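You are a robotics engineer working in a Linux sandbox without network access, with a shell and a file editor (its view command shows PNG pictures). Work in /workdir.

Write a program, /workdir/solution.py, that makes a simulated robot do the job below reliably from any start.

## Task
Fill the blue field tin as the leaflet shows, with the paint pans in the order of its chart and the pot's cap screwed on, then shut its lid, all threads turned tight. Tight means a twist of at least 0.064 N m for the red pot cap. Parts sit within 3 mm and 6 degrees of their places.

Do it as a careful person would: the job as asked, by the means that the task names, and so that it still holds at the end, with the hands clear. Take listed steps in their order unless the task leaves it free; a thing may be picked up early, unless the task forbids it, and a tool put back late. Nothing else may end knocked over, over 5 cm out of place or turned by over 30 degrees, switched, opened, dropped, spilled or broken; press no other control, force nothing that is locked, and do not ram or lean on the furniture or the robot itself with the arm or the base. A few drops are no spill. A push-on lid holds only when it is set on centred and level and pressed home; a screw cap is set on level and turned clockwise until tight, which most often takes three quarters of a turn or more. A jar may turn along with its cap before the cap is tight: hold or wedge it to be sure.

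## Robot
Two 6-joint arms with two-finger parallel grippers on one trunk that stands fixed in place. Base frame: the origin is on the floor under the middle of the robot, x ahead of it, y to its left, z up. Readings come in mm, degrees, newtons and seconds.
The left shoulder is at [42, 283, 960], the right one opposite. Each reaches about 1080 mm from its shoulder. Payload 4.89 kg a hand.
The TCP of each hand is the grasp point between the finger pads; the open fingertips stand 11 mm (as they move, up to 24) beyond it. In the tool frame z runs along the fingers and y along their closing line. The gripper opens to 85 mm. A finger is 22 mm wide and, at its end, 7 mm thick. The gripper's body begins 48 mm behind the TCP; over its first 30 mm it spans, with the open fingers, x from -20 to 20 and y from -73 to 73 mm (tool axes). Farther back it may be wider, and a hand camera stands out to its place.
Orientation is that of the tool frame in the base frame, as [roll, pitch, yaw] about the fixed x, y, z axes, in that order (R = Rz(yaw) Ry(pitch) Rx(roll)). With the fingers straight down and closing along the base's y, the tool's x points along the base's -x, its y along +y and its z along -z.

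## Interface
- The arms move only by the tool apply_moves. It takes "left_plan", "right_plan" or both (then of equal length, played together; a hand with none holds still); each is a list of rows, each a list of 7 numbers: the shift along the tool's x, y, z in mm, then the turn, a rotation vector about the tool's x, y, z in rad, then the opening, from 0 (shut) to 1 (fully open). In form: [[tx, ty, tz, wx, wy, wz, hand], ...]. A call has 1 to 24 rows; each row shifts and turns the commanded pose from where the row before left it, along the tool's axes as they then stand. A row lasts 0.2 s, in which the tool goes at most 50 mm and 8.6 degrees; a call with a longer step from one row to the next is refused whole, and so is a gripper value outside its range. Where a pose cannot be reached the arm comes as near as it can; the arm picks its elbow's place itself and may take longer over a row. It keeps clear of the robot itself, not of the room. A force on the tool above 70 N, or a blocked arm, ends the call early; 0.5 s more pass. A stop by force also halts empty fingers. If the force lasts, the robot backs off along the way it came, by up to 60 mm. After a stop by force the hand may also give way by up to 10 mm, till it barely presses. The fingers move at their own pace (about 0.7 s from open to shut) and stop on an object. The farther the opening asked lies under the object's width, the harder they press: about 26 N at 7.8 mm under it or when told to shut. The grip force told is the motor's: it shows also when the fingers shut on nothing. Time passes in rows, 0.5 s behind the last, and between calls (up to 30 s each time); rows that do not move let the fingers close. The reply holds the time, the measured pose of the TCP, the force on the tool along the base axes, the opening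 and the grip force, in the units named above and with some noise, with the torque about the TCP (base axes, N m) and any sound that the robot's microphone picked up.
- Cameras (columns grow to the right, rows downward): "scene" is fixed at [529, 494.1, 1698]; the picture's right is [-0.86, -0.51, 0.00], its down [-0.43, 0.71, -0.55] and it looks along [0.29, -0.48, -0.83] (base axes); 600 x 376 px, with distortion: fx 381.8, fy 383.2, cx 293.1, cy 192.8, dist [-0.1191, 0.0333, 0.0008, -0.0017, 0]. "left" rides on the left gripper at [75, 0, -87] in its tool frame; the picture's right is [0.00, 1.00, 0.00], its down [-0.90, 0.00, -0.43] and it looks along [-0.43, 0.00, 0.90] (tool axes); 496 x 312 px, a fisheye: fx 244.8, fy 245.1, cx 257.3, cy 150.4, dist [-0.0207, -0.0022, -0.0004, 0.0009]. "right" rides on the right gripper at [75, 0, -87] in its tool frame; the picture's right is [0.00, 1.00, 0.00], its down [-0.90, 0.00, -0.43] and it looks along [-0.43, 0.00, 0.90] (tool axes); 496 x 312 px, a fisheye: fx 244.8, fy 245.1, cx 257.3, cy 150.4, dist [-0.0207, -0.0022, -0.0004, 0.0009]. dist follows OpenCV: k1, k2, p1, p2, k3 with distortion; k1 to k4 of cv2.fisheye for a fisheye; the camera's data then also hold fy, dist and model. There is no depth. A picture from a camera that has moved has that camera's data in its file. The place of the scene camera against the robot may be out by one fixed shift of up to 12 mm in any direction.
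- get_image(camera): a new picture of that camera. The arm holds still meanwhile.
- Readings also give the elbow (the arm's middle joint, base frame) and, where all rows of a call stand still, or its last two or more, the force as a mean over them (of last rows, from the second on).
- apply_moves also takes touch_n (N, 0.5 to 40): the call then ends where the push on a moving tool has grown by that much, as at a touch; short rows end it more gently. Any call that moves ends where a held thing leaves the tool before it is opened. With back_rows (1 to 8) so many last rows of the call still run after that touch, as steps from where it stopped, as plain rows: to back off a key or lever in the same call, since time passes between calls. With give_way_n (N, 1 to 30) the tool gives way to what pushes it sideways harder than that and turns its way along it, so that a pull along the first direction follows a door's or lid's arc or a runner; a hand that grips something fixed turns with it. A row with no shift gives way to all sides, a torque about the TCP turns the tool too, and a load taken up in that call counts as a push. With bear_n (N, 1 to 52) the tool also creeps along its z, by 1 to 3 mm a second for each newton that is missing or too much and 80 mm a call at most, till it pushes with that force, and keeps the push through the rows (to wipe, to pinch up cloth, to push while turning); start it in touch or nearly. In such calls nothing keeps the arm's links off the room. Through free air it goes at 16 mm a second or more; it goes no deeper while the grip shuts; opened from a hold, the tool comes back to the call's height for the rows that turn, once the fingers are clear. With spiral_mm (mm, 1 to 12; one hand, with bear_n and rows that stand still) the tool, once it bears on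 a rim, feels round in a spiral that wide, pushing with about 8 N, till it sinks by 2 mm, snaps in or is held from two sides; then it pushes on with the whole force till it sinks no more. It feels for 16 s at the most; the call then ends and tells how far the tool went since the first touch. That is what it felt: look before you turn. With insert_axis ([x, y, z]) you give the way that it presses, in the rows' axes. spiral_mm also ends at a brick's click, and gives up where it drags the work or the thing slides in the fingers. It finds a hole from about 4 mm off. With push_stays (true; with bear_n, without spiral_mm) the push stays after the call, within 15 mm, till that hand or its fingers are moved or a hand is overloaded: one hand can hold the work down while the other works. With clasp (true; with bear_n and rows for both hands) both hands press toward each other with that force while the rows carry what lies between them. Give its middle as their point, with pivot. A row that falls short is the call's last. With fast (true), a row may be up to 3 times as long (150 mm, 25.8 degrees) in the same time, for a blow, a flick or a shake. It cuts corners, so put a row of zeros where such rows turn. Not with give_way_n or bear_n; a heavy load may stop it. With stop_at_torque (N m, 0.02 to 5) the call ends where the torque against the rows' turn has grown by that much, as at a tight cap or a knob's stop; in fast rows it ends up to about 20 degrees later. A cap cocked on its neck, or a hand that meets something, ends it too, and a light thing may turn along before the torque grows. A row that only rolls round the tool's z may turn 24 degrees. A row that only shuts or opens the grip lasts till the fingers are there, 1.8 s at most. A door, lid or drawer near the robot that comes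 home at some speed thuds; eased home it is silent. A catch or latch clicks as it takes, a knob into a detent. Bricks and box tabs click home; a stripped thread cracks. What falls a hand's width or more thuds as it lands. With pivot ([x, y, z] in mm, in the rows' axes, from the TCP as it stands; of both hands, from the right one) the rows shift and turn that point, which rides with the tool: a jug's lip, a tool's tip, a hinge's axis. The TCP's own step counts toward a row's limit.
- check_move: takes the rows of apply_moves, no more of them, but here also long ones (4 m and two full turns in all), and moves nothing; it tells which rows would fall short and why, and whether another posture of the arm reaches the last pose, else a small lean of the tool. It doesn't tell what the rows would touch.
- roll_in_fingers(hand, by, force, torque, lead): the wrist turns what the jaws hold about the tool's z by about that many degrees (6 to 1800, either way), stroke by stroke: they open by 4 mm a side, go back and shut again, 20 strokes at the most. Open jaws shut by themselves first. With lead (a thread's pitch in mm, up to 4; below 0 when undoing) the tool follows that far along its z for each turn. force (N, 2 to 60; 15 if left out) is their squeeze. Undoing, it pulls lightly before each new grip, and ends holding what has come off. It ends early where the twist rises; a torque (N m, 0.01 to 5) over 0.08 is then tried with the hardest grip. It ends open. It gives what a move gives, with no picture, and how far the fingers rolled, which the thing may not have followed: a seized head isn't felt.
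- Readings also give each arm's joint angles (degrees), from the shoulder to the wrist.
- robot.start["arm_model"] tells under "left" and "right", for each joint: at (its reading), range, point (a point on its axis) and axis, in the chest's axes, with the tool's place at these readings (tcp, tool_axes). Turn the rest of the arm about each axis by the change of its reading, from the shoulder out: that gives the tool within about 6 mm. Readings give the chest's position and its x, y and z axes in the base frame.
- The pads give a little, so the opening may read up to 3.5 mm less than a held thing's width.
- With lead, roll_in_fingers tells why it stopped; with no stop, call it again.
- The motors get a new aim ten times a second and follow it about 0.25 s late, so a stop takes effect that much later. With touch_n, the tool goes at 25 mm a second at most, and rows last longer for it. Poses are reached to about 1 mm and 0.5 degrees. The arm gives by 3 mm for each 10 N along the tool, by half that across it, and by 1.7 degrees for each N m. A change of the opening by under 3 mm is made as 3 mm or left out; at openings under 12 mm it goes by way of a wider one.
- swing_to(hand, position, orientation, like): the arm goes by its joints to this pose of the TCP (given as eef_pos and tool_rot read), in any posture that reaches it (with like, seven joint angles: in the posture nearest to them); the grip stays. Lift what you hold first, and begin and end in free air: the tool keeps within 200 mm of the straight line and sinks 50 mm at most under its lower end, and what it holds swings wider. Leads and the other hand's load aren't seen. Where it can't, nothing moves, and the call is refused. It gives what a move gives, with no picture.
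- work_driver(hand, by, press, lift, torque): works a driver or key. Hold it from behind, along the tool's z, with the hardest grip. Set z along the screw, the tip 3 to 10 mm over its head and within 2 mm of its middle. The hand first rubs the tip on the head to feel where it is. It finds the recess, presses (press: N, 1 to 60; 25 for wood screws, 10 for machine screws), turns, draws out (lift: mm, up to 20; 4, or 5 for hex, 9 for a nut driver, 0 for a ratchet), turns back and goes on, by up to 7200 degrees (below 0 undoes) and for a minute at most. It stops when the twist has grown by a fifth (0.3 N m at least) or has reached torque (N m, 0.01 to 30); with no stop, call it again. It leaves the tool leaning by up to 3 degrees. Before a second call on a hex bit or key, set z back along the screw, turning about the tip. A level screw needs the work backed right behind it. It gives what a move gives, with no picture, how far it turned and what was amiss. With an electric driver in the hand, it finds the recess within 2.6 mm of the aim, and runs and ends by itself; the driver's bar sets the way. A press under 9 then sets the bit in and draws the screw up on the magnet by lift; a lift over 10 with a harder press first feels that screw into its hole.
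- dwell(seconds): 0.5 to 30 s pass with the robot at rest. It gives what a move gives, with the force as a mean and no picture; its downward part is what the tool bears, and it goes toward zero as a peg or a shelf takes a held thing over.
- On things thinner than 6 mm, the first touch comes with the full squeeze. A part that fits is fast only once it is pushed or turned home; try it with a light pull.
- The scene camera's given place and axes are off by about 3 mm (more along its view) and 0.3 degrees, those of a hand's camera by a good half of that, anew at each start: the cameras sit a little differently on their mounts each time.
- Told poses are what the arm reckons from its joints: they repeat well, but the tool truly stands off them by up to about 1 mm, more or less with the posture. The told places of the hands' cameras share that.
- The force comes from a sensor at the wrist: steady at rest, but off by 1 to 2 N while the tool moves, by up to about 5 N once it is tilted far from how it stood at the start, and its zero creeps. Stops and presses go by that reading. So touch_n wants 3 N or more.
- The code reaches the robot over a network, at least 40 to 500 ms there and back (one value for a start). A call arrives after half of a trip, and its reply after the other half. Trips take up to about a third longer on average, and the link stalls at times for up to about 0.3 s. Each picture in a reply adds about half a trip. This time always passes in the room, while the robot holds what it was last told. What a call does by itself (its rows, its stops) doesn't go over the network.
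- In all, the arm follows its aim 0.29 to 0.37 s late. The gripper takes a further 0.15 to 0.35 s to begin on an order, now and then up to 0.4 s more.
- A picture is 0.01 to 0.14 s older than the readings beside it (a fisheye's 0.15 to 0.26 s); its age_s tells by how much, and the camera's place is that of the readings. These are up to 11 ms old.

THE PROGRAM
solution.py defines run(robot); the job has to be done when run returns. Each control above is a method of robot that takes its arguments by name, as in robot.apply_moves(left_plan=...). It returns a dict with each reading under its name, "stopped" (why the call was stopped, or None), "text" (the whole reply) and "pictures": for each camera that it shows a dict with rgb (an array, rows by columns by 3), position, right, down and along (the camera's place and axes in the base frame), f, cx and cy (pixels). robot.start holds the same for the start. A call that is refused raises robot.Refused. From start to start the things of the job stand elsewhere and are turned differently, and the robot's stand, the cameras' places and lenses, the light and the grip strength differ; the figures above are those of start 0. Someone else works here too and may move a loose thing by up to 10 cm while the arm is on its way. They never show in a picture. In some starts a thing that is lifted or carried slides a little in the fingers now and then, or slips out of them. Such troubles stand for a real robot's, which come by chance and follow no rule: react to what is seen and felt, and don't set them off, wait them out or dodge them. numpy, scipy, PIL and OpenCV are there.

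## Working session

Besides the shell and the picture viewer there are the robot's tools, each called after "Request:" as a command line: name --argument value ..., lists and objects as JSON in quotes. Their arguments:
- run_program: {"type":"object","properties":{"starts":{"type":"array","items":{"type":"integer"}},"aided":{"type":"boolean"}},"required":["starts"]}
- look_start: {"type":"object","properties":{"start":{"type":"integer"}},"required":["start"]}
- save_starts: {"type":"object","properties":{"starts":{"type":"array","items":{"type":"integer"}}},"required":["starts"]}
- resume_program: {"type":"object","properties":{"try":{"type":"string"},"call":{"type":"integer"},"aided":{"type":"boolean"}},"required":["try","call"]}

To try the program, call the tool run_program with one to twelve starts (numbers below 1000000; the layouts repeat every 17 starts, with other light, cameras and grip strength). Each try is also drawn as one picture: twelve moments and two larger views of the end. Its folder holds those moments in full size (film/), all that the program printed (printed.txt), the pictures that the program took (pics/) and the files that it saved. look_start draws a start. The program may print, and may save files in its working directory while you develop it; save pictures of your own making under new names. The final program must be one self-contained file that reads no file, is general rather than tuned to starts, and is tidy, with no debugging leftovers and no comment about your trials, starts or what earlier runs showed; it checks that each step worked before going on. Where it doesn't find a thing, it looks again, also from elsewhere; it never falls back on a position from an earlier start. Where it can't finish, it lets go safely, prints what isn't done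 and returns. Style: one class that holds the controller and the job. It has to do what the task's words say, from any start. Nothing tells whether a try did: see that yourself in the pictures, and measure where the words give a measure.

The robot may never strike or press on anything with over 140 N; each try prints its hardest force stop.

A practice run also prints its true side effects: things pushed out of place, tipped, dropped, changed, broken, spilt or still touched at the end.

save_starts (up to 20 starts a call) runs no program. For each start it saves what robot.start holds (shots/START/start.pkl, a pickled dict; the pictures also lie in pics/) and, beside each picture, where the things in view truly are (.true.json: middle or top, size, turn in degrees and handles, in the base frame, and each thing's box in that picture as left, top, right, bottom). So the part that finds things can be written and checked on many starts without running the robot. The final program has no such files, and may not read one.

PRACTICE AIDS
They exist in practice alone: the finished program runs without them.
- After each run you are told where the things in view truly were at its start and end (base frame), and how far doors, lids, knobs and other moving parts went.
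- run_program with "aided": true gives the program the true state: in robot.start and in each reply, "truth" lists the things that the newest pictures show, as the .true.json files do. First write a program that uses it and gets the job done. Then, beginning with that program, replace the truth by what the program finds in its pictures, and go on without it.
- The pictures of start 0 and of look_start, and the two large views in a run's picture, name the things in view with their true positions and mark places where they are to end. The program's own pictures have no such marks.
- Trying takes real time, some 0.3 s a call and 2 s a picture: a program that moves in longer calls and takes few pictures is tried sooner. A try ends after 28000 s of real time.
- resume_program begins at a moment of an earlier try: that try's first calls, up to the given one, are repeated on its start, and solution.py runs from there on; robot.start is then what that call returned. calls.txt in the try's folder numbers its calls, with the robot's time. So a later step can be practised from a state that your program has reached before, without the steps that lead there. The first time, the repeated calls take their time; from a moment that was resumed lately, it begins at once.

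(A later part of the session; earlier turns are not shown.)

```bash
cd /workdir && cat src/head.py && sed -n 1,520p src/core.py
```

```text
"""Fills the watercolour field tin as its leaflet shows, screws the pot's cap on and shuts the lid.

Things are measured by fitting edge models to the pictures of the hand cameras. Lengths are in mm, angles in degrees,
and poses are 4 x 4 matrices in the base frame. The tin's frame lies under its middle, with x toward the hinge.
"""
import itertools
from types import SimpleNamespace

import cv2
import numpy as np
from scipy import ndimage
from scipy.optimize import linear_sum_assignment
from scipy.spatial.transform import Rotation

X, Y, Z = np.eye(3)


def turn(axis, degrees):
    return Rotation.from_rotvec(np.radians(degrees) * np.asarray(axis, float)).as_matrix()


def pose(position=(0, 0, 0), rotation=np.eye(3)):
    T = np.eye(4)
    T[:3, :3], T[:3, 3] = rotation, position
    return T


def inverse(T):
    return pose(-T[:3, 3] @ T[:3, :3], T[:3, :3].T)


def apply(T, points):
    return np.asarray(points, float) @ T[:3, :3].T + T[:3, 3]


def shifted(T, shift):
    return pose(T[:3, 3] + shift, T[:3, :3])


def unit(v):
    return v / (np.linalg.norm(v, axis=-1, keepdims=True) + 1e-12)


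def twist(d):
    """The pose made of a shift (mm) and a rotation vector (degrees)."""
    return pose(d[:3], turn(d[3:], 1))


def untwist(T):
    return np.r_[T[:3, 3], Rotation.from_matrix(T[:3, :3]).as_rotvec(degrees=True)]


def yaw_of(T):
    return np.degrees(np.arctan2(T[1, 0] - T[0, 1], T[0, 0] + T[1, 1]))


def tilt_of(T):
    return np.degrees(np.arccos(np.clip(T[2, 2], -1, 1)))


def rectangle(a, b, x=0, y=0):
    return np.array([[a, b], [-a, b], [-a, -b], [a, -b]], float) + [x, y]


def circle(r):
    t = np.radians(np.arange(0, 360, 10))
    return r * np.c_[np.cos(t), np.sin(t)]


def edge_rows(point, tangent, outward, face, other_face, colour):
    columns = [point, tangent, outward, face, other_face, colour]
    return np.hstack([np.broadcast_to(c, (len(point), np.shape(c)[-1])) for c in columns])


def loop(polygon, z, step, margin):
    points, tangents = [], []
    for a, b in zip(polygon, np.roll(polygon, -1, 0)):
        length = np.linalg.norm(b - a)
        n = max(1, int((length - 2 * margin) / step))
        for k in range(n):
            points.append([*((a + b) / 2 + unit(b - a) * step * (k - (n - 1) / 2)), z])
            tangents.append([*unit(b - a), 0])
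    return np.array(points), np.array(tangents), np.cross(tangents, Z)


def patch(polygon, z, colour, step=2.0, margin=1.0):
    return edge_rows(*loop(polygon, z, step, margin), Z, 0 * Z, colour)


def solid(polygon, z0, z1, colour, step=2.0, margin=1.0):
    rows = []
    for z, face in ((z0, -Z), (z1, Z)):
        point, tangent, out = loop(polygon, z, step, margin)
        rows.append(edge_rows(point, tangent, out + face, face, out, colour))
    sides = np.cross(unit(np.c_[np.roll(polygon, -1, 0) - polygon, np.zeros(len(polygon))]), Z)
    before = np.roll(sides, 1, 0)
    for z in np.arange(z0 + margin + step / 2, z1 - margin, step):
        rows.append(edge_rows(np.c_[polygon, np.full(len(polygon), z)], Z, sides + before, sides, before, colour))
    return np.vstack(rows)


def hollow(polygon, z0, z1, colour, step=2.0, margin=1.0):
    point, tangent, out = loop(polygon, z0, step, margin)
    return np.vstack([edge_rows(point, tangent, out, -out, 0 * Z, colour),
                      edge_rows(point + (z1 - z0) * Z, tangent, out, out, 0 * Z, colour)])


def placed(T, edges):
    moved = edges.copy()
    moved[:, :15] = (edges[:, :15].reshape(-1, 3) @ T[:3, :3].T).reshape(-1, 15)
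    moved[:, :3] += T[:3, 3]
    return moved


WHITE = np.array([0, 0, 0, 1.0])
BRIGHT = np.array([1, 1, 1, 0]) / 3
YELLOW = np.array([0.5, 0.5, -1, 0])
RED = np.array([1, -0.5, -0.5, 0])
BLUE = np.array([-1, 0, 1.0, 0])


def project(view, points):
    c = apply(inverse(view.camera), points)
    r = np.hypot(c[..., 0], c[..., 1]) + 1e-9
    t = np.arctan2(r, c[..., 2])
    bent = t * (1 + np.polyval([*view.dist[::-1], 0], t * t))
    return c[..., :2] * (bent / r)[..., None] * view.focal + view.centre


def sample(image, pixels):
    pixels = np.asarray(pixels, np.float32)
    return cv2.remap(image, pixels[..., 0], pixels[..., 1], cv2.INTER_LINEAR)


def hidden(points, eye, boxes, margin=1.0):
    """Tells for each point whether one of the boxes lies between it and the eye."""
    boxes = np.reshape(boxes, (-1, 15))
    axes, half = boxes[:, 3:12].reshape(-1, 3, 3), boxes[:, 12:] + margin
    start = np.einsum("bij,bj->bi", axes, eye - boxes[:, :3])
    way = ((points - eye) @ axes.reshape(-1, 3).T).reshape(*points.shape[:-1], len(boxes), 3) + 1e-9
    middle, span = -start / way, half / np.abs(way)
    return ((middle - span).max(-1) < np.minimum((middle + span).min(-1), 1)).any(-1)


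def in_sight(view, points, blocks=()):
    pixels = project(view, points)
    return (sample(view.mask, np.atleast_3d(pixels.T).T).reshape(points.shape[:-1]) > 0.99) & ~hidden(
        points, view.camera[:3, 3], blocks)


def match(view, edges, reach, blocks=()):
    """Looks across each visible edge point for the expected colour step, about `reach` pixels to each side."""
    point, tangent, outward, face, other = (edges[:, k:k + 3] for k in range(0, 15, 3))
    sight = view.camera[:3, 3] - point
    seen = (((face * sight).sum(1) > 0) != ((other * sight).sum(1) > 0)) & in_sight(view, point, blocks)
    if not seen.any():
        return np.zeros((0, 3)), np.zeros((0, 3)), np.zeros(0), np.zeros(0)
    point, sight = point[seen], sight[seen]
    normal = unit(np.cross(tangent[seen], sight))
    normal *= np.sign((normal * outward[seen]).sum(1))[:, None]
    pixel = np.linalg.norm(sight, axis=1) / view.focal[0]
    n = int(np.ceil(4 * reach)) + 2
    steps = np.arange(-n, n + 1) / 2
    ends = project(view, np.stack([point, point + normal * pixel[:, None]], 1))
    line = ends[:, :1] + steps[:, None] * (ends[:, 1:] - ends[:, :1])
    profile = (sample(view.image, line) * edges[seen, None, 15:]).sum(2)
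    fall = profile[:, :-2] - profile[:, 2:]
    inner = fall[:, 1:-1]
    peak = (inner > fall[:, :-2]) & (inner >= fall[:, 2:])
    rating = np.sqrt(np.maximum(inner, 0)) * peak * np.exp(-0.5 * (steps[2:-2] / reach) ** 2)
    k = rating.argmax(1)
    a, b, c = (fall[np.arange(len(k)), k + j] for j in range(3))
    offset = steps[2:-2][k] + 0.25 * np.clip((a - c) / np.minimum(a - 2 * b + c, -1e-6), -1, 1)
    trust = np.clip((b - 2.5) / 6, 0, 1) * (rating.max(1) > 0)
    return point, normal / pixel[:, None], offset, trust


def fit(edges, start, views, spread, reaches=(4, 3, 2, 1.5, 1, 1), blocks=(), axes=None):
    """Fits an edge model to pictures. `spread` tells how far each of the six coordinates may stray from `start`,
    along the given axes (the base's if none). The support is the share of the edges that is truly there."""
    frame = pose(start[:3, 3], np.eye(3) if axes is None else axes)
    T, local, stiff = frame, inverse(frame) @ start, 1 / np.square(spread)
    for reach in reaches:
        model = placed(T @ local, edges)
        point, normal, offset, trust = map(np.concatenate, zip(*(match(v, model, reach, blocks) for v in views)))
        if len(point) < 12:
            return SimpleNamespace(pose=start, support=0.0, evidence=-np.inf)
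        point, normal = (point - T[:3, 3]) @ frame[:3, :3], normal @ frame[:3, :3]
        J = np.c_[normal, np.radians(np.cross(point, normal))]
        away = inverse(frame) @ T
        d = robust_step(J, offset, trust, reach, stiff, untwist(away))
        T = frame @ pose(away[:3, 3] + d[:3], turn(d[3:], 1) @ away[:3, :3])
    good = trust * np.exp(-0.5 * ((offset - J @ d) / 0.8) ** 2)
    return SimpleNamespace(pose=T @ local, support=good.mean(), evidence=(good - 0.45).sum())


def box(x0, x1, y0, y1, z0, z1, T=np.eye(4)):
    low, high = np.array([x0, y0, z0], float), np.array([x1, y1, z1], float)
    return np.r_[apply(T, (low + high) / 2), T[:3, :3].T.ravel(), np.abs(high - low) / 2]


def moved_boxes(T, boxes):
    boxes = np.array(boxes, float).reshape(-1, 15)
    boxes[:, :12] = (boxes[:, :12].reshape(-1, 3) @ T[:3, :3].T).reshape(-1, 12)
    boxes[:, :3] += T[:3, 3]
    return boxes


def fingertip(width):
    return np.sqrt(57.15 ** 2 - ((width - 10) / 2) ** 2) - 32.7


def gripper_boxes(width):
    a, t = width / 2, fingertip(width)
    boxes = []
    for s in (1, -1):
        boxes += [box(-11, 11, s * a, s * (a + 7.3), t - 37.5, t),
                  box(-8, 8, s * (a + 7), s * (a + 13.5), t - 37.5, t - 6),
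                  box(-15, 15, s * a, s * (a + 24), t - 56, t - 33),
                  box(-15, 15, s * a, s * (a + 34), t - 60, t - 41)]
    return np.array(boxes + [box(-20, 20, -a - 40, a + 40, -60, t - 55), box(-20, 20, -73, 73, -85, -55),
                             box(-38, 38, -38, 38, -150, -70), box(-57, -30, -18, 18, -122, -82),
                             box(30, 99, -20, 20, -120, -78), box(-48, 48, -48, 48, -300, -140)])


def masked(view, boxes, mask, grow=2):
    mask = mask.copy()
    signs = np.array([s for s in itertools.product((-1, 0, 1), repeat=3)])
    for b in boxes:
        outline = project(view, b[:3] + (signs * b[12:]) @ b[3:12].reshape(3, 3))
        hull = cv2.convexHull(np.round(outline).astype(np.int32))
        cv2.fillConvexPoly(mask, hull, 0)
        cv2.polylines(mask, [hull], True, 0, 2 * grow + 1)
    return mask


def camera_pose(picture):
    axes = np.array([picture["right"], picture["down"], picture["along"]]).T
    return pose(picture["position"], Rotation.from_matrix(axes).as_matrix())


def make_view(picture, tool, width, error=np.eye(4)):
    rgb = np.asarray(picture["rgb"])
    told = camera_pose(picture)
    smooth = cv2.GaussianBlur(rgb.astype(np.float32), (0, 0), 0.6)
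    view = SimpleNamespace(
        rgb=rgb, image=np.dstack([smooth, smooth.min(2)]), told=told, camera=told, tool=tool,
        dist=np.array(picture["dist"]), focal=np.array([picture["f"], picture["fy"]]),
        centre=np.array([picture["cx"], picture["cy"]]))
    view.camera = tool @ error @ inverse(tool) @ told
    rows, columns = np.indices(rgb.shape[:2])
    view.frame = (np.hypot(columns - view.centre[0], rows - view.centre[1]) < view.focal[0]).astype(np.float32)
    view.frame[rows > view.centre[1] + 0.54 * view.focal[1]] = 0
    view.frame[:3] = view.frame[-3:] = view.frame[:, :3] = view.frame[:, -3:] = 0
    view.mask = masked(view, moved_boxes(tool, gripper_boxes(width)[:8]), view.frame)
    return view


def gap(A, B):
    """A lower bound of the distance between two sets of boxes; below 0 where they overlap."""
    d = B[None, :, :3] - A[:, None, :3]
    Ra, Rb = A[:, 3:12].reshape(-1, 3, 3), B[:, 3:12].reshape(-1, 3, 3)
    C = np.abs(np.einsum("aik,bjk->abij", Ra, Rb))
    along_a = np.abs(np.einsum("aik,abk->abi", Ra, d)) - A[:, None, 12:] - np.einsum("abij,bj->abi", C, B[:, 12:])
    along_b = np.abs(np.einsum("bjk,abk->abj", Rb, d)) - B[None, :, 12:] - np.einsum("abij,ai->abj", C, A[:, 12:])
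    return np.maximum(along_a.max(2), along_b.max(2)).min()


DOWN = np.diag([-1.0, 1.0, -1.0])


def downward(position, yaw=0.0):
    return pose(position, turn(Z, yaw) @ DOWN)


def lean_and_yaw(T):
    z = T[:3, 2]
    lean = unit(np.cross(-Z, z)) * np.degrees(np.arccos(np.clip(-z[2], -1, 1)))
    return lean, yaw_of(turn(lean, -1) @ T[:3, :3] @ DOWN)


FLOOR, CELL_TOP, WALL_TOP = 4.0, 8.0, 13.5
HINGE = np.array([62.5, 0, 14.0])
LID_OPEN, LID_LOW, LID_TOP, LID_JAWS = 118.0, 22.0, 35.5, 48.0


def lid_pose(degrees):
    return pose(HINGE, turn(Y, degrees))


SWATCHES = [(x, 12.25 + 22.6 * (2.5 - k), 19.75) for x in (-93.9, -39.6) for k in range(6)]


def tin_edges():
    outside = solid(rectangle(61.3, 116.2), 0.8, WALL_TOP, -WHITE, 5, 8)
    chart = np.vstack([patch(rectangle(16.1, 9.5, x, y), z, -WHITE, 9, 1) for x, y, z in SWATCHES])
    chart[:, 9:12] *= -1
    return np.vstack([hollow(rectangle(58.4, 113.5), FLOOR, WALL_TOP, WHITE, 5, 8), outside[outside[:, 0] < 60],
                      placed(lid_pose(LID_OPEN), chart)])


TIN_EDGES = tin_edges()


def grid(T, xs, ys, z):
    x, y = np.meshgrid(xs, ys, indexing="ij")
    return apply(T, np.stack([x, y, np.full(x.shape, z)], -1))


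def seen_at(view, points, blocks=()):
    """The picture's colours at a grid of points, and which of the points are in sight."""
    return sample(view.image, project(view, points)), in_sight(view, points, blocks)


def find_tin(view, height):
    eye = view.camera[:3, 3]
    xs, ys = eye[0] + np.arange(-350, 350, 2.0), eye[1] + np.arange(-450, 450, 2.0)
    image, valid = seen_at(view, grid(np.eye(4), xs, ys, height))
    white = ndimage.gaussian_filter(image[..., 3], 1) * valid
    best = SimpleNamespace(pose=None, support=0.0, evidence=0.0)
    for level in np.percentile(white[valid], 98) * np.array([0.5, 0.6, 0.7, 0.8, 0.9]):
        labels, count = ndimage.label(ndimage.binary_opening(white > level))
        for k in np.flatnonzero(np.bincount(labels.ravel())[1:] > 1500) + 1:
            (i, j), (a, b), angle = cv2.minAreaRect(np.argwhere(labels == k).astype(np.float32))
            if a > b:
                a, b, angle = b, a, angle + 90
            scale = 113 / b
            if not (0.7 < scale < 1.4 and 45 < a * scale < 70):
                continue
            middle = eye + scale * (np.array([xs[0] + 2 * i, ys[0] + 2 * j, height]) - eye)
            for yaw in (angle, angle + 180):
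                found = fit(TIN_EDGES, pose(middle - FLOOR * Z, turn(Z, yaw)), [view], [20, 20, 30, 0.01, 0.01, 10],
                            (5, 4, 3, 2, 1.5, 1, 1))
                best = max(best, found, key=lambda f: f.evidence)
    return best


def calibrate(views, tin, height_known):
    """Finds the tin's pose and how the hand camera truly sits, from several views by that camera."""
    x = np.zeros(10)
    stiff = 1 / np.square([9, 9, 0.01 if height_known else 9, 3, 2, 2, 3 if height_known else 0.01, 0.2, 0.2, 0.2])
    for reach in (5, 4, 3, 2, 1.5, 1, 1, None):
        T, error = shifted(tin, x[:3]) @ pose(rotation=turn(Z, x[3])), twist(x[4:])
        for view in views:
            view.camera = view.tool @ error @ inverse(view.tool) @ view.told
        if reach is None:
            return T, error, float(np.mean(trust * np.exp(-0.5 * (offset / 0.7) ** 2)))
        found = []
        for view in views:
            point, normal, offset, trust = match(view, placed(T, TIN_EDGES), reach)
            in_tool = normal @ view.tool[:3, :3]
            found.append((np.c_[normal, np.radians(np.cross(point - T[:3, 3], normal)[:, 2]), -in_tool,
                                -np.radians(np.cross(apply(inverse(view.tool), point), in_tool))], offset, trust))
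        J, offset, trust = (np.concatenate(c) for c in zip(*found))
        x = x + robust_step(J, offset, trust, reach, stiff, x)


def robust_step(J, offset, trust, reach, stiff, away):
    d = np.zeros(len(stiff))
    for scale in (2 * reach, reach, 0.6 * reach):
        w = trust / (1 + ((offset - J @ d) / scale) ** 2) ** 2 / reach ** 2
        d = np.linalg.solve((J.T * w) @ J + np.diag(stiff), J.T @ (w * offset) - stiff * away)
    return d


def lid_boxes(T):
    return [box(-124, -1, -116.5, 116.5, 19.5, 22.5, T), box(-124, -1, 113, 116.5, 0, 22.5, T),
            box(-124, -1, -116.5, -113, 0, 22.5, T), box(-127, -120, -116.5, 116.5, -4, 22.5, T),
            box(-4.5, 1.5, -116.5, 116.5, -1.5, 22.5, T)]


def brush_edges():
    along_x = pose([0, 0, 5.5], turn(Y, 90))
    rows = []
    for z0, z1, colour in ((-20, 80, BLUE), (-76, -40, WHITE)):
        barrel = solid(circle(5.5), z0, z1, colour, 5, 0)
        rows.append(barrel[barrel[:, 5] > 0.5])
    for z, way, colour in ((85, 1, BLUE), (-20, -1, BLUE), (-40, 1, WHITE)):
        point, tangent, out = loop(circle(5.5), z, 2, 0)
        rows.append(edge_rows(point, tangent, way * Z, out, 0 * Z, colour))
    return placed(along_x, np.vstack(rows))


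def sponge_top():
    """The rim of the sponge's top: against what lies behind it or, where a side shows, against that side's shade."""
    point, tangent, out = loop(rectangle(16.1, 11.2), 6.8, 2, 2)
    steep = out - 0.15 * Z
    return np.vstack([edge_rows(point, tangent, out, -steep, 0 * Z, YELLOW),
                      edge_rows(point, tangent, out, steep, 0 * Z, BRIGHT)])


ON_SIDE, ON_END, UPSIDE_DOWN = turn(X, 90), turn(Y, 90), turn(X, 180)
UPRIGHT, TOPPLED = [np.eye(3)], [ON_SIDE, ON_SIDE.T]


def make_kind(size, turns, attitudes, reach_down, press, *edges, seated=None, leeway=(2.6, 5)):
    """A kind of part. Its frame lies in its middle, with x along its length. `turns` is how often it looks the same in
    one turn about z (0 if round), `attitudes` are the ways it can lie other than upright, `reach_down` is how far
    below its middle the fingertips go and `press` is the push that takes it into its place. There it is measured by
    the edges `seated` and may seem off by `leeway` (mm, degrees)."""
    half = np.array(size) / 2
    edges = placed(pose(-half[2] * Z), np.vstack(edges))
    return SimpleNamespace(size=2 * half, turns=turns, attitudes=attitudes, reach_down=reach_down, press=press,
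                           edges=edges, seated=edges if seated is None else seated, leeway=leeway,
                           box=box(*np.c_[-half, half].ravel()),
                           alike=[pose(rotation=turn(Z, a)) for a in range(0, 360, 360 // (turns or 24))])


PAINT_EDGES = patch(rectangle(13.75, 8.25), 12.5, -WHITE)
KINDS = {
    "pan": make_kind((30, 19, 13), 2, (ON_SIDE, ON_END, UPSIDE_DOWN), 0.3, 15,
                     PAINT_EDGES, solid(rectangle(15.1, 9.6), 0.8, 13, WHITE)),
    "sponge": make_kind((32, 22, 16), 2, (ON_SIDE, ON_END), 1.5, 3,
                        solid(rectangle(16, 11), 1.6, 14.4, YELLOW, 2, 2), seated=sponge_top(), leeway=(1.3, 2.4)),
    "dish": make_kind((36, 36, 14), 0, (), 0.8, 12,
                      solid(circle(18.1), 0.8, 14, WHITE), patch(circle(15.3), 14, -WHITE)),
    "pot": make_kind((32, 32, 24), 4, (ON_SIDE,), 5.5, 15,
                     solid(rectangle(16.1, 16.1), 0.6, 15.6, BLUE, 2, 2), patch(circle(8.75), 24, -BRIGHT)),
    "cap": make_kind((28, 28, 12), 0, (ON_SIDE,), 2.0, 10, solid(circle(14), 0.3, 11.7, RED)),
    "brush": make_kind((170, 11, 11), 1, (), 2.5, 10, brush_edges()),
}
MAT_THICKNESS, LEAFLET_WIDTH = 8.0, 440.0


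def boxes_of(things):
    return np.reshape([moved_boxes(t.pose, KINDS[t.kind].box) for t in things], (-1, 15))


def half_height(kind, rotation):
    half, up = KINDS[kind].size / 2, np.abs(rotation[2])
    return half @ up if KINDS[kind].turns else half[2] * up[2] + half[0] * np.hypot(*up[:2])


def mat_colour(view, mat, blocks):
    """The mat's colour in a view, which serves as that view's grey card; None if too little of it shows."""
    xs, ys = (np.arange(6 - h, h - 6, 6.0) for h in mat.half)
    points = grid(mat.pose, xs, ys, 0)
    image, valid = seen_at(view, points, blocks)
    valid &= np.linalg.norm(points - view.camera[:3, 3], axis=2) < 1.5 * (view.camera[2, 3] - mat.pose[2, 3])
    return np.percentile(image[valid], 60, axis=0)[:3] if valid.sum() > 40 else None


def tint(ratio):
    return np.linalg.norm(ratio - ratio.mean(-1, keepdims=True), axis=-1)


def find_mat(views, tin, blocks):
    """The middle of the mat's top and its half sizes."""
    xs, ys = np.arange(-250, 350, 2.0), np.arange(-600, 600, 2.0)
    points = grid(tin, xs, ys, 0)
    votes = np.zeros(points.shape[:2])
    for view in views:
        image, valid = seen_at(view, points, blocks)
        ratio = cv2.blur(image[..., :3], (3, 3)) / view.mat
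        like = (tint(ratio) < 0.09) & (np.abs(ratio.mean(2) - 1) < 0.33)
        votes += valid * (like - 0.5) / np.square(points - view.camera[:3, 3]).sum(2) ** 2
    labels, _ = ndimage.label(ndimage.binary_opening(votes > 0, np.ones((9, 9))))
    beside = np.unique(labels[np.abs(xs) < 50][:, np.abs(ys) < 200])
    cells = 2 * np.argwhere(np.isin(labels, beside[beside > 0])) + [xs[0], ys[0]]
    boxes = []
    for angle in np.arange(-15, 15, 0.5):
        low, high = np.percentile(cells @ turn(Z, angle)[:2, :2], [1, 99], axis=0)
        boxes.append((np.prod(high - low), angle, (low + high) / 2, (high - low) / 2))
    _, angle, middle, half = min(boxes, key=lambda b: b[0])
    rough = tin @ pose(rotation=turn(Z, angle)) @ pose([*middle, 0])
    rim, limits = patch(rectangle(*(half + [3, 6])), 0, BRIGHT, 6, 10), []
    for way in (X, Y, -X, -Y):
        side = placed(rough, rim[rim[:, 6:9] @ way > 0.9])
        found = [match(view, side, 8, blocks) for view in views]
        point, normal, offset, trust = map(np.concatenate, zip(*found))
        places = (apply(inverse(rough), point) @ way + offset / (normal @ rough[:3, :3] @ way))[trust > 0.9]
        limits.append(np.median(places) if len(places) > 8 else np.abs(way[:2]) @ half)
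    ahead, behind = np.reshape(limits, (2, 2))
    return area_at(rough, *(ahead - behind) / 2, *(ahead + behind) / 2)


def area_at(T, x, y, half_x, half_y):
    return SimpleNamespace(pose=T @ pose([x, y, 0]), half=np.array([half_x, half_y]))


def over_edge(area, points):
    """How far points lie outside an area, such as the mat (below 0 inside)."""
    return (np.abs(apply(inverse(area.pose), points)[..., :2]) - area.half).max(-1)


def on_level(view, points, z):
    """Where the lines of sight through the points meet the height z."""
    eye = view.camera[:3, 3]
    return eye + (points - eye) * ((z - eye[2]) / (points[..., 2] - eye[2]))[..., None]


def stand_out(view, mat, points, blocks):
    """Maps of the places where something stands out from the mat or from the dark table."""
    image, valid = seen_at(view, points, blocks)
    ratio = image[..., :3] / view.mat
    light, outside = ratio.mean(2), over_edge(mat, on_level(view, points, mat.pose[2, 3]))
    coloured = (tint(ratio) > 0.13) & (ratio.max(2) > 0.55)
    bare = valid & (outside < -4) & ~coloured & (np.abs(light - 1.05) < 0.2)
    ground = (cv2.GaussianBlur(light * bare, (0, 0), 20) + 1e-3) / (cv2.GaussianBlur(1.0 * bare, (0, 0), 20) + 1e-3)
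    ridge = cv2.morphologyEx(light, cv2.MORPH_TOPHAT, np.ones((7, 7)))
    painted = coloured | ((outside < -4) & (light < 0.5))
    bright = painted | (light > 1.1 * ground) | ((ridge > 0.1) & (light > 0.9))
    for found in (bright | ((outside > 4) & (light > 0.6)), bright, painted):
        found = ndimage.binary_fill_holes(ndimage.binary_closing(found & valid, np.ones((3, 3))))
        yield ndimage.binary_opening(found, np.ones((5, 5)))


def spot_of(view, points):
    """The middle, direction and size of a level patch of points."""
    middle, (a, b), angle = cv2.minAreaRect(points[:, :2].astype(np.float32))
    return SimpleNamespace(view=view, point=np.array([*middle, points[0, 2]]), yaw=angle + 90 * (a < b),
                           length=max(a, b), width=min(a, b))


def spots(view, mat, area, blocks):
    """The patches in an area that may be parts."""
    points = grid(area.pose, *(np.arange(-h, h, 1.25) for h in area.half), 6)
    for found in stand_out(view, mat, points, blocks):
        labels, count = ndimage.label(found)
        for k in range(1, count + 1):
            yield spot_of(view, points[labels == k])


def guesses(kind, spot, mat):
    """Poses in which a part could be lying at a spot: flat, toppled, or slanting over the mat's edge."""
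```

```bash
cd /workdir && sed -n 520,710p src/core.py
```

```text
    """Poses in which a part could be lying at a spot: flat, toppled, or slanting over the mat's edge."""
    local = apply(inverse(mat.pose), spot.point)[:2]
    axis = np.argmax(np.abs(local) - mat.half)
    outside, outward = over_edge(mat, spot.point), mat.pose[:3, axis] * np.sign(local[axis])
    levels = [0] if outside < 4 else [0, -MAT_THICKNESS] if outside < 10 else [-MAT_THICKNESS]
    upright = [turn(Z, spot.yaw + a) for a in range(0, 360 // (KINDS[kind].turns or 8), 45)]
    toppled = [turn(Z, spot.yaw + a) @ R for R in KINDS[kind].attitudes for a in range(0, 360, 90)]
    lying = list(itertools.product(upright + toppled, levels))
    if -10 < outside < 28:
        lying += [(turn(np.cross(Z, outward), a) @ R, -MAT_THICKNESS) for R in upright for a in (18, 36)]
    for R, level in lying:
        yield pose(on_level(spot.view, spot.point, mat.pose[2, 3] + level + half_height(kind, R)), R)


def brush_guesses(spot, mat):
    for yaw, back, level in itertools.product((0, 180), (0, 22, 32), (11.5, 5.5, -2.5)):
        R = turn(Z, spot.yaw + yaw)
        yield pose(on_level(spot.view, spot.point, mat.pose[2, 3] + level) - back * R[:, 0], R)


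def new_spot(before, after):
    """The patch in which the tin's contents differ most between two records from the same places, or None."""
    xs, ys = np.arange(-66, 67, 1.0), np.arange(-120, 121, 1.0)
    points, changes = grid(after.tin, xs, ys, 16), []
    for old, new in zip(before.views, after.views):
        (a, was_seen), (b, is_seen) = seen_at(old, grid(before.tin, xs, ys, 16)), seen_at(new, points)
        change, valid = (b - a)[..., :3] / np.median(a), was_seen & is_seen
        change -= (a[..., :3] / np.median(a)) * (np.median((b / (a + 1))[valid, :3], axis=0) - 1)
        changes.append(np.where(valid, ndimage.median_filter(np.abs(change).max(2), 7), np.inf))
    change = np.nan_to_num(np.min(changes, axis=0), posinf=0)
    labels, count = ndimage.label(ndimage.binary_closing(change > max(0.1, 0.3 * change.max()), np.ones((9, 9))))
    weights = ndimage.sum(change, labels, np.arange(count + 1))[1:]
    return spot_of(after.views[0], points[labels == weights.argmax() + 1]) if count and weights.max() > 12 else None


def fallen_guesses(kind, spot):
    """Poses in which a part could be lying at a spot in the tin, where it may lean on anything."""
    if kind == "brush":
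        return [pose(spot.point, turn(Z, spot.yaw + yaw)) @ pose([along, 0, up])
                for yaw in (0, 180) for along in range(-40, 41, 8) for up in (0, 6)]
    turns = [turn(Z, yaw) @ turn(axis, tilt) for yaw in range(0, 360, 30) for axis in (X, Y) for tilt in range(0, 181, 30)
             if axis is X or tilt % 180 and KINDS[kind].turns == 2]
    return [pose(spot.point + shift, R) for R in turns for shift in itertools.product((-6, 0, 6), repeat=3)]


def colour_at(view, points, normal, blocks=()):
    """The colour of a small flat area relative to the mat's, and a weight for how well the view shows it."""
    sight = view.camera[:3, 3] - points.mean((0, 1))
    image, valid = seen_at(view, points, blocks)
    if view.mat is None or valid.mean() < 0.6:
        return np.zeros(3), 0.0
    weight = max(0, unit(sight) @ normal - 0.3) * (150 / np.linalg.norm(sight)) ** 2
    return np.median(image[valid][:, :3], axis=0) / view.mat, weight


def face_colour(T, z, facing, views, blocks=()):
    """The colour round the point z on the z axis of T, or None where no view shows it."""
    points = grid(T, np.linspace(-6, 6, 5), np.linspace(-4, 4, 5), z)
    colours, weights = zip(*(colour_at(view, points, facing * T[:3, 2], blocks) for view in views))
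    return np.average(colours, axis=0, weights=weights) if sum(weights) > 0.03 else None


def paint_of(T, views, blocks):
    """The colour of a pan's paint; None where it is turned away from the light or not in view."""
    return face_colour(T, 6, 1, views, blocks) if tilt_of(T) < 48 else None


def colour_gap(paint, swatch):
    """How unlike a pan's paint is to a swatch of the chart; paint shines a little."""
    if paint is None:
        return 2.5
    swatch = swatch + 0.09
    return np.hypot(np.linalg.norm(unit(paint) - unit(swatch)) / 0.07, np.log(paint.sum() / swatch.sum()) / 0.2)


def recognise(kind, starts, views, blocks, freedom=1):
    """The best fit of a kind of part from among several rough poses; `freedom` loosens their height and tilt."""
    edges = KINDS[kind].edges

    def rated(found):
        tilt = tilt_of(found.pose)
        if tilt > 60:
            found.evidence -= tilt / 18
            base = face_colour(found.pose, -6, -1, views, blocks) if kind == "pan" else None
            if base is not None and (tint(base) > 0.15 or base.mean() < (1.07 if tilt > 140 else 0.8)):
                found.evidence -= 40
        return found

    rough = [rated(fit(edges, T, views, [4, 4, freedom, 3 * freedom, 3 * freedom, 12], (4, 2.5, 1.5), blocks))
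             for T in starts]
    rough.sort(key=lambda f: f.evidence)
    found = max((rated(fit(edges, f.pose, views, [3, 3, 2, 5, 5, 8], (2, 1.5, 1, 1), blocks)) for f in rough[-3:]),
                key=lambda f: f.evidence)
    found.kind, found.paint = kind, paint_of(found.pose, views, blocks)
    return found


def rests(kind, T, mat):
    """The ways in which a part at about this pose can be lying: each a pose, and whether that is flat."""
    R, outside = T[:3, :3], over_edge(mat, T[:3, 3])
    up = np.argmax(np.abs(R[2]))
    up = R[:, up] * np.sign(R[2, up])
    slant = np.degrees(np.arccos(min(1, up[2])))
    level = turn(unit(np.cross(up, Z)), slant) @ R
    corners = np.array(list(itertools.product((-0.5, 0.5), repeat=3))) * KINDS[kind].size
    overlap = -over_edge(mat, apply(T, corners)).min()
    for rotation, ground, possible in ((level, 0, slant < 25 and outside < 5),
                                       (level, -MAT_THICKNESS, slant < 25 and outside > 5 and overlap < 8),
                                       (R, -MAT_THICKNESS, slant > 5 and outside > -3 and overlap > -2)):
        if possible:
            yield pose([*T[:2, 3], mat.pose[2, 3] + ground + half_height(kind, rotation)], rotation), rotation is level


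def leaflet_boxes(views, mat, blocks):
    """Boxes for the leaflet, whose white foot shows on the slope behind the mat where the lid does not hide it."""
    slope = mat.pose @ pose([mat.half[0] + 16, 0, -MAT_THICKNESS], turn(Y, -52))
    ys = np.arange(-600, 600, 10.0)
    points = grid(slope, np.arange(4, 20, 3.0), ys, 0)
    white = np.zeros(len(ys), bool)
    for view in views:
        image, valid = seen_at(view, points, blocks)
        white |= (valid & (image[..., 3] > view.mat.mean())).mean(0) > 0.7
    ys = ys[ndimage.binary_opening(white, np.ones(5))]
    if not len(ys):
        return []
    outer = ys[np.abs(ys).argmax()]
    return [box(-5, 320, outer + 20 * np.sign(outer), outer - LEAFLET_WIDTH * np.sign(outer), -60, 5, slope)]


def tin_boxes(lid):
    walls = [box(58.4 * s, 61.3 * s, -116.2, 116.2, 0, WALL_TOP) for s in (1, -1)]
    walls += [box(-61.3, 61.3, 113.5 * s, 116.2 * s, 0, WALL_TOP) for s in (1, -1)]
    cradles = [box(-9.5, 9.5, y - 2.5, y + 2.5, 0, 23.5) for y in (61.9, -38.3)]
    return np.array([box(-59, 59, -114, 114, 0, CELL_TOP), *walls, *cradles, *lid_boxes(lid_pose(lid))])


POT_PLACE = (29, -87.3)
THREAD = 4.0


def make_slots():
    """The places in the tin, in the leaflet's order."""
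    def slot(name, kind, x, y, bottom=FLOOR, yaw=0):
        return SimpleNamespace(name=name, kind=kind, thing=None, swatch=None,
                               pose=pose([x, y, bottom + KINDS[kind].size[2] / 2], turn(Z, yaw)))

    pans = [slot(f"paint pan {k + 1}", "pan", 27.05 if k < 6 else -27.05, 12.15 + 22.62 * (2.5 - k % 6))
            for k in range(12)]
    return pans + [slot("sponge", "sponge", -30, 98.7), slot("dish", "dish", -29.6, -87.3),
                   slot("pot", "pot", *POT_PLACE), slot("cap", "cap", *POT_PLACE, 24.5),
                   slot("brush", "brush", 0, 12, 14.8, 90)]


def grasps(kind, crosswise):
    """Ways to hold a part: a cost, the tool's pose in the part's frame and the width between the fingers."""
    k = KINDS[kind]
    axes = [1] if kind == "brush" else [0, 1] if crosswise and k.turns == 2 else [0]
    shifts = (0, 4, -4, 8, -8, 10, -10) if k.turns else (0,)
    for axis, flip, lean, shift, depth in itertools.product(
            axes, (0, 180) if kind == "brush" else (0,), range(-180, 180, 10), shifts, (0, -2, 2)):
        width = k.size[axis]
        tips = pose(-k.reach_down * Z, turn(Z, 90 - 90 * axis + flip) @ turn(Y, lean) @ DOWN)
        yield 0.3 * abs(shift) + abs(depth), tips @ pose([shift, 0, depth - fingertip(width)]), width


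def lean_of(T):
    return np.degrees(np.arccos(np.clip(-T[2, 2], -1, 1)))


def backed_off(T, distance):
    return shifted(T, -distance * T[:3, 2])


def lid_hold(degrees, drawn, side, facing):
    """The hand's pose in the tin's frame with one side of the lid between the jaws. With `drawn` at 1 the upper
    finger lies against the lid, at 0 the lower one; near the end the lid slides off the lower finger's tip."""
    lid, depth = lid_pose(degrees), np.interp(degrees, (4, 11, 22), (2, 10, 18))
    along = turn(X, -55 * side) @ -Z
    upper = unit(np.cross(along, lid[:3, 0])) * side
    closing = -upper * side * facing
    edge = apply(lid, [-105, 116.5 * side, 22.5 * drawn])
    return pose(edge + upper * LID_JAWS * (0.5 - drawn) - along * (fingertip(LID_JAWS) - depth),
                np.c_[np.cross(closing, along), closing, along])
```

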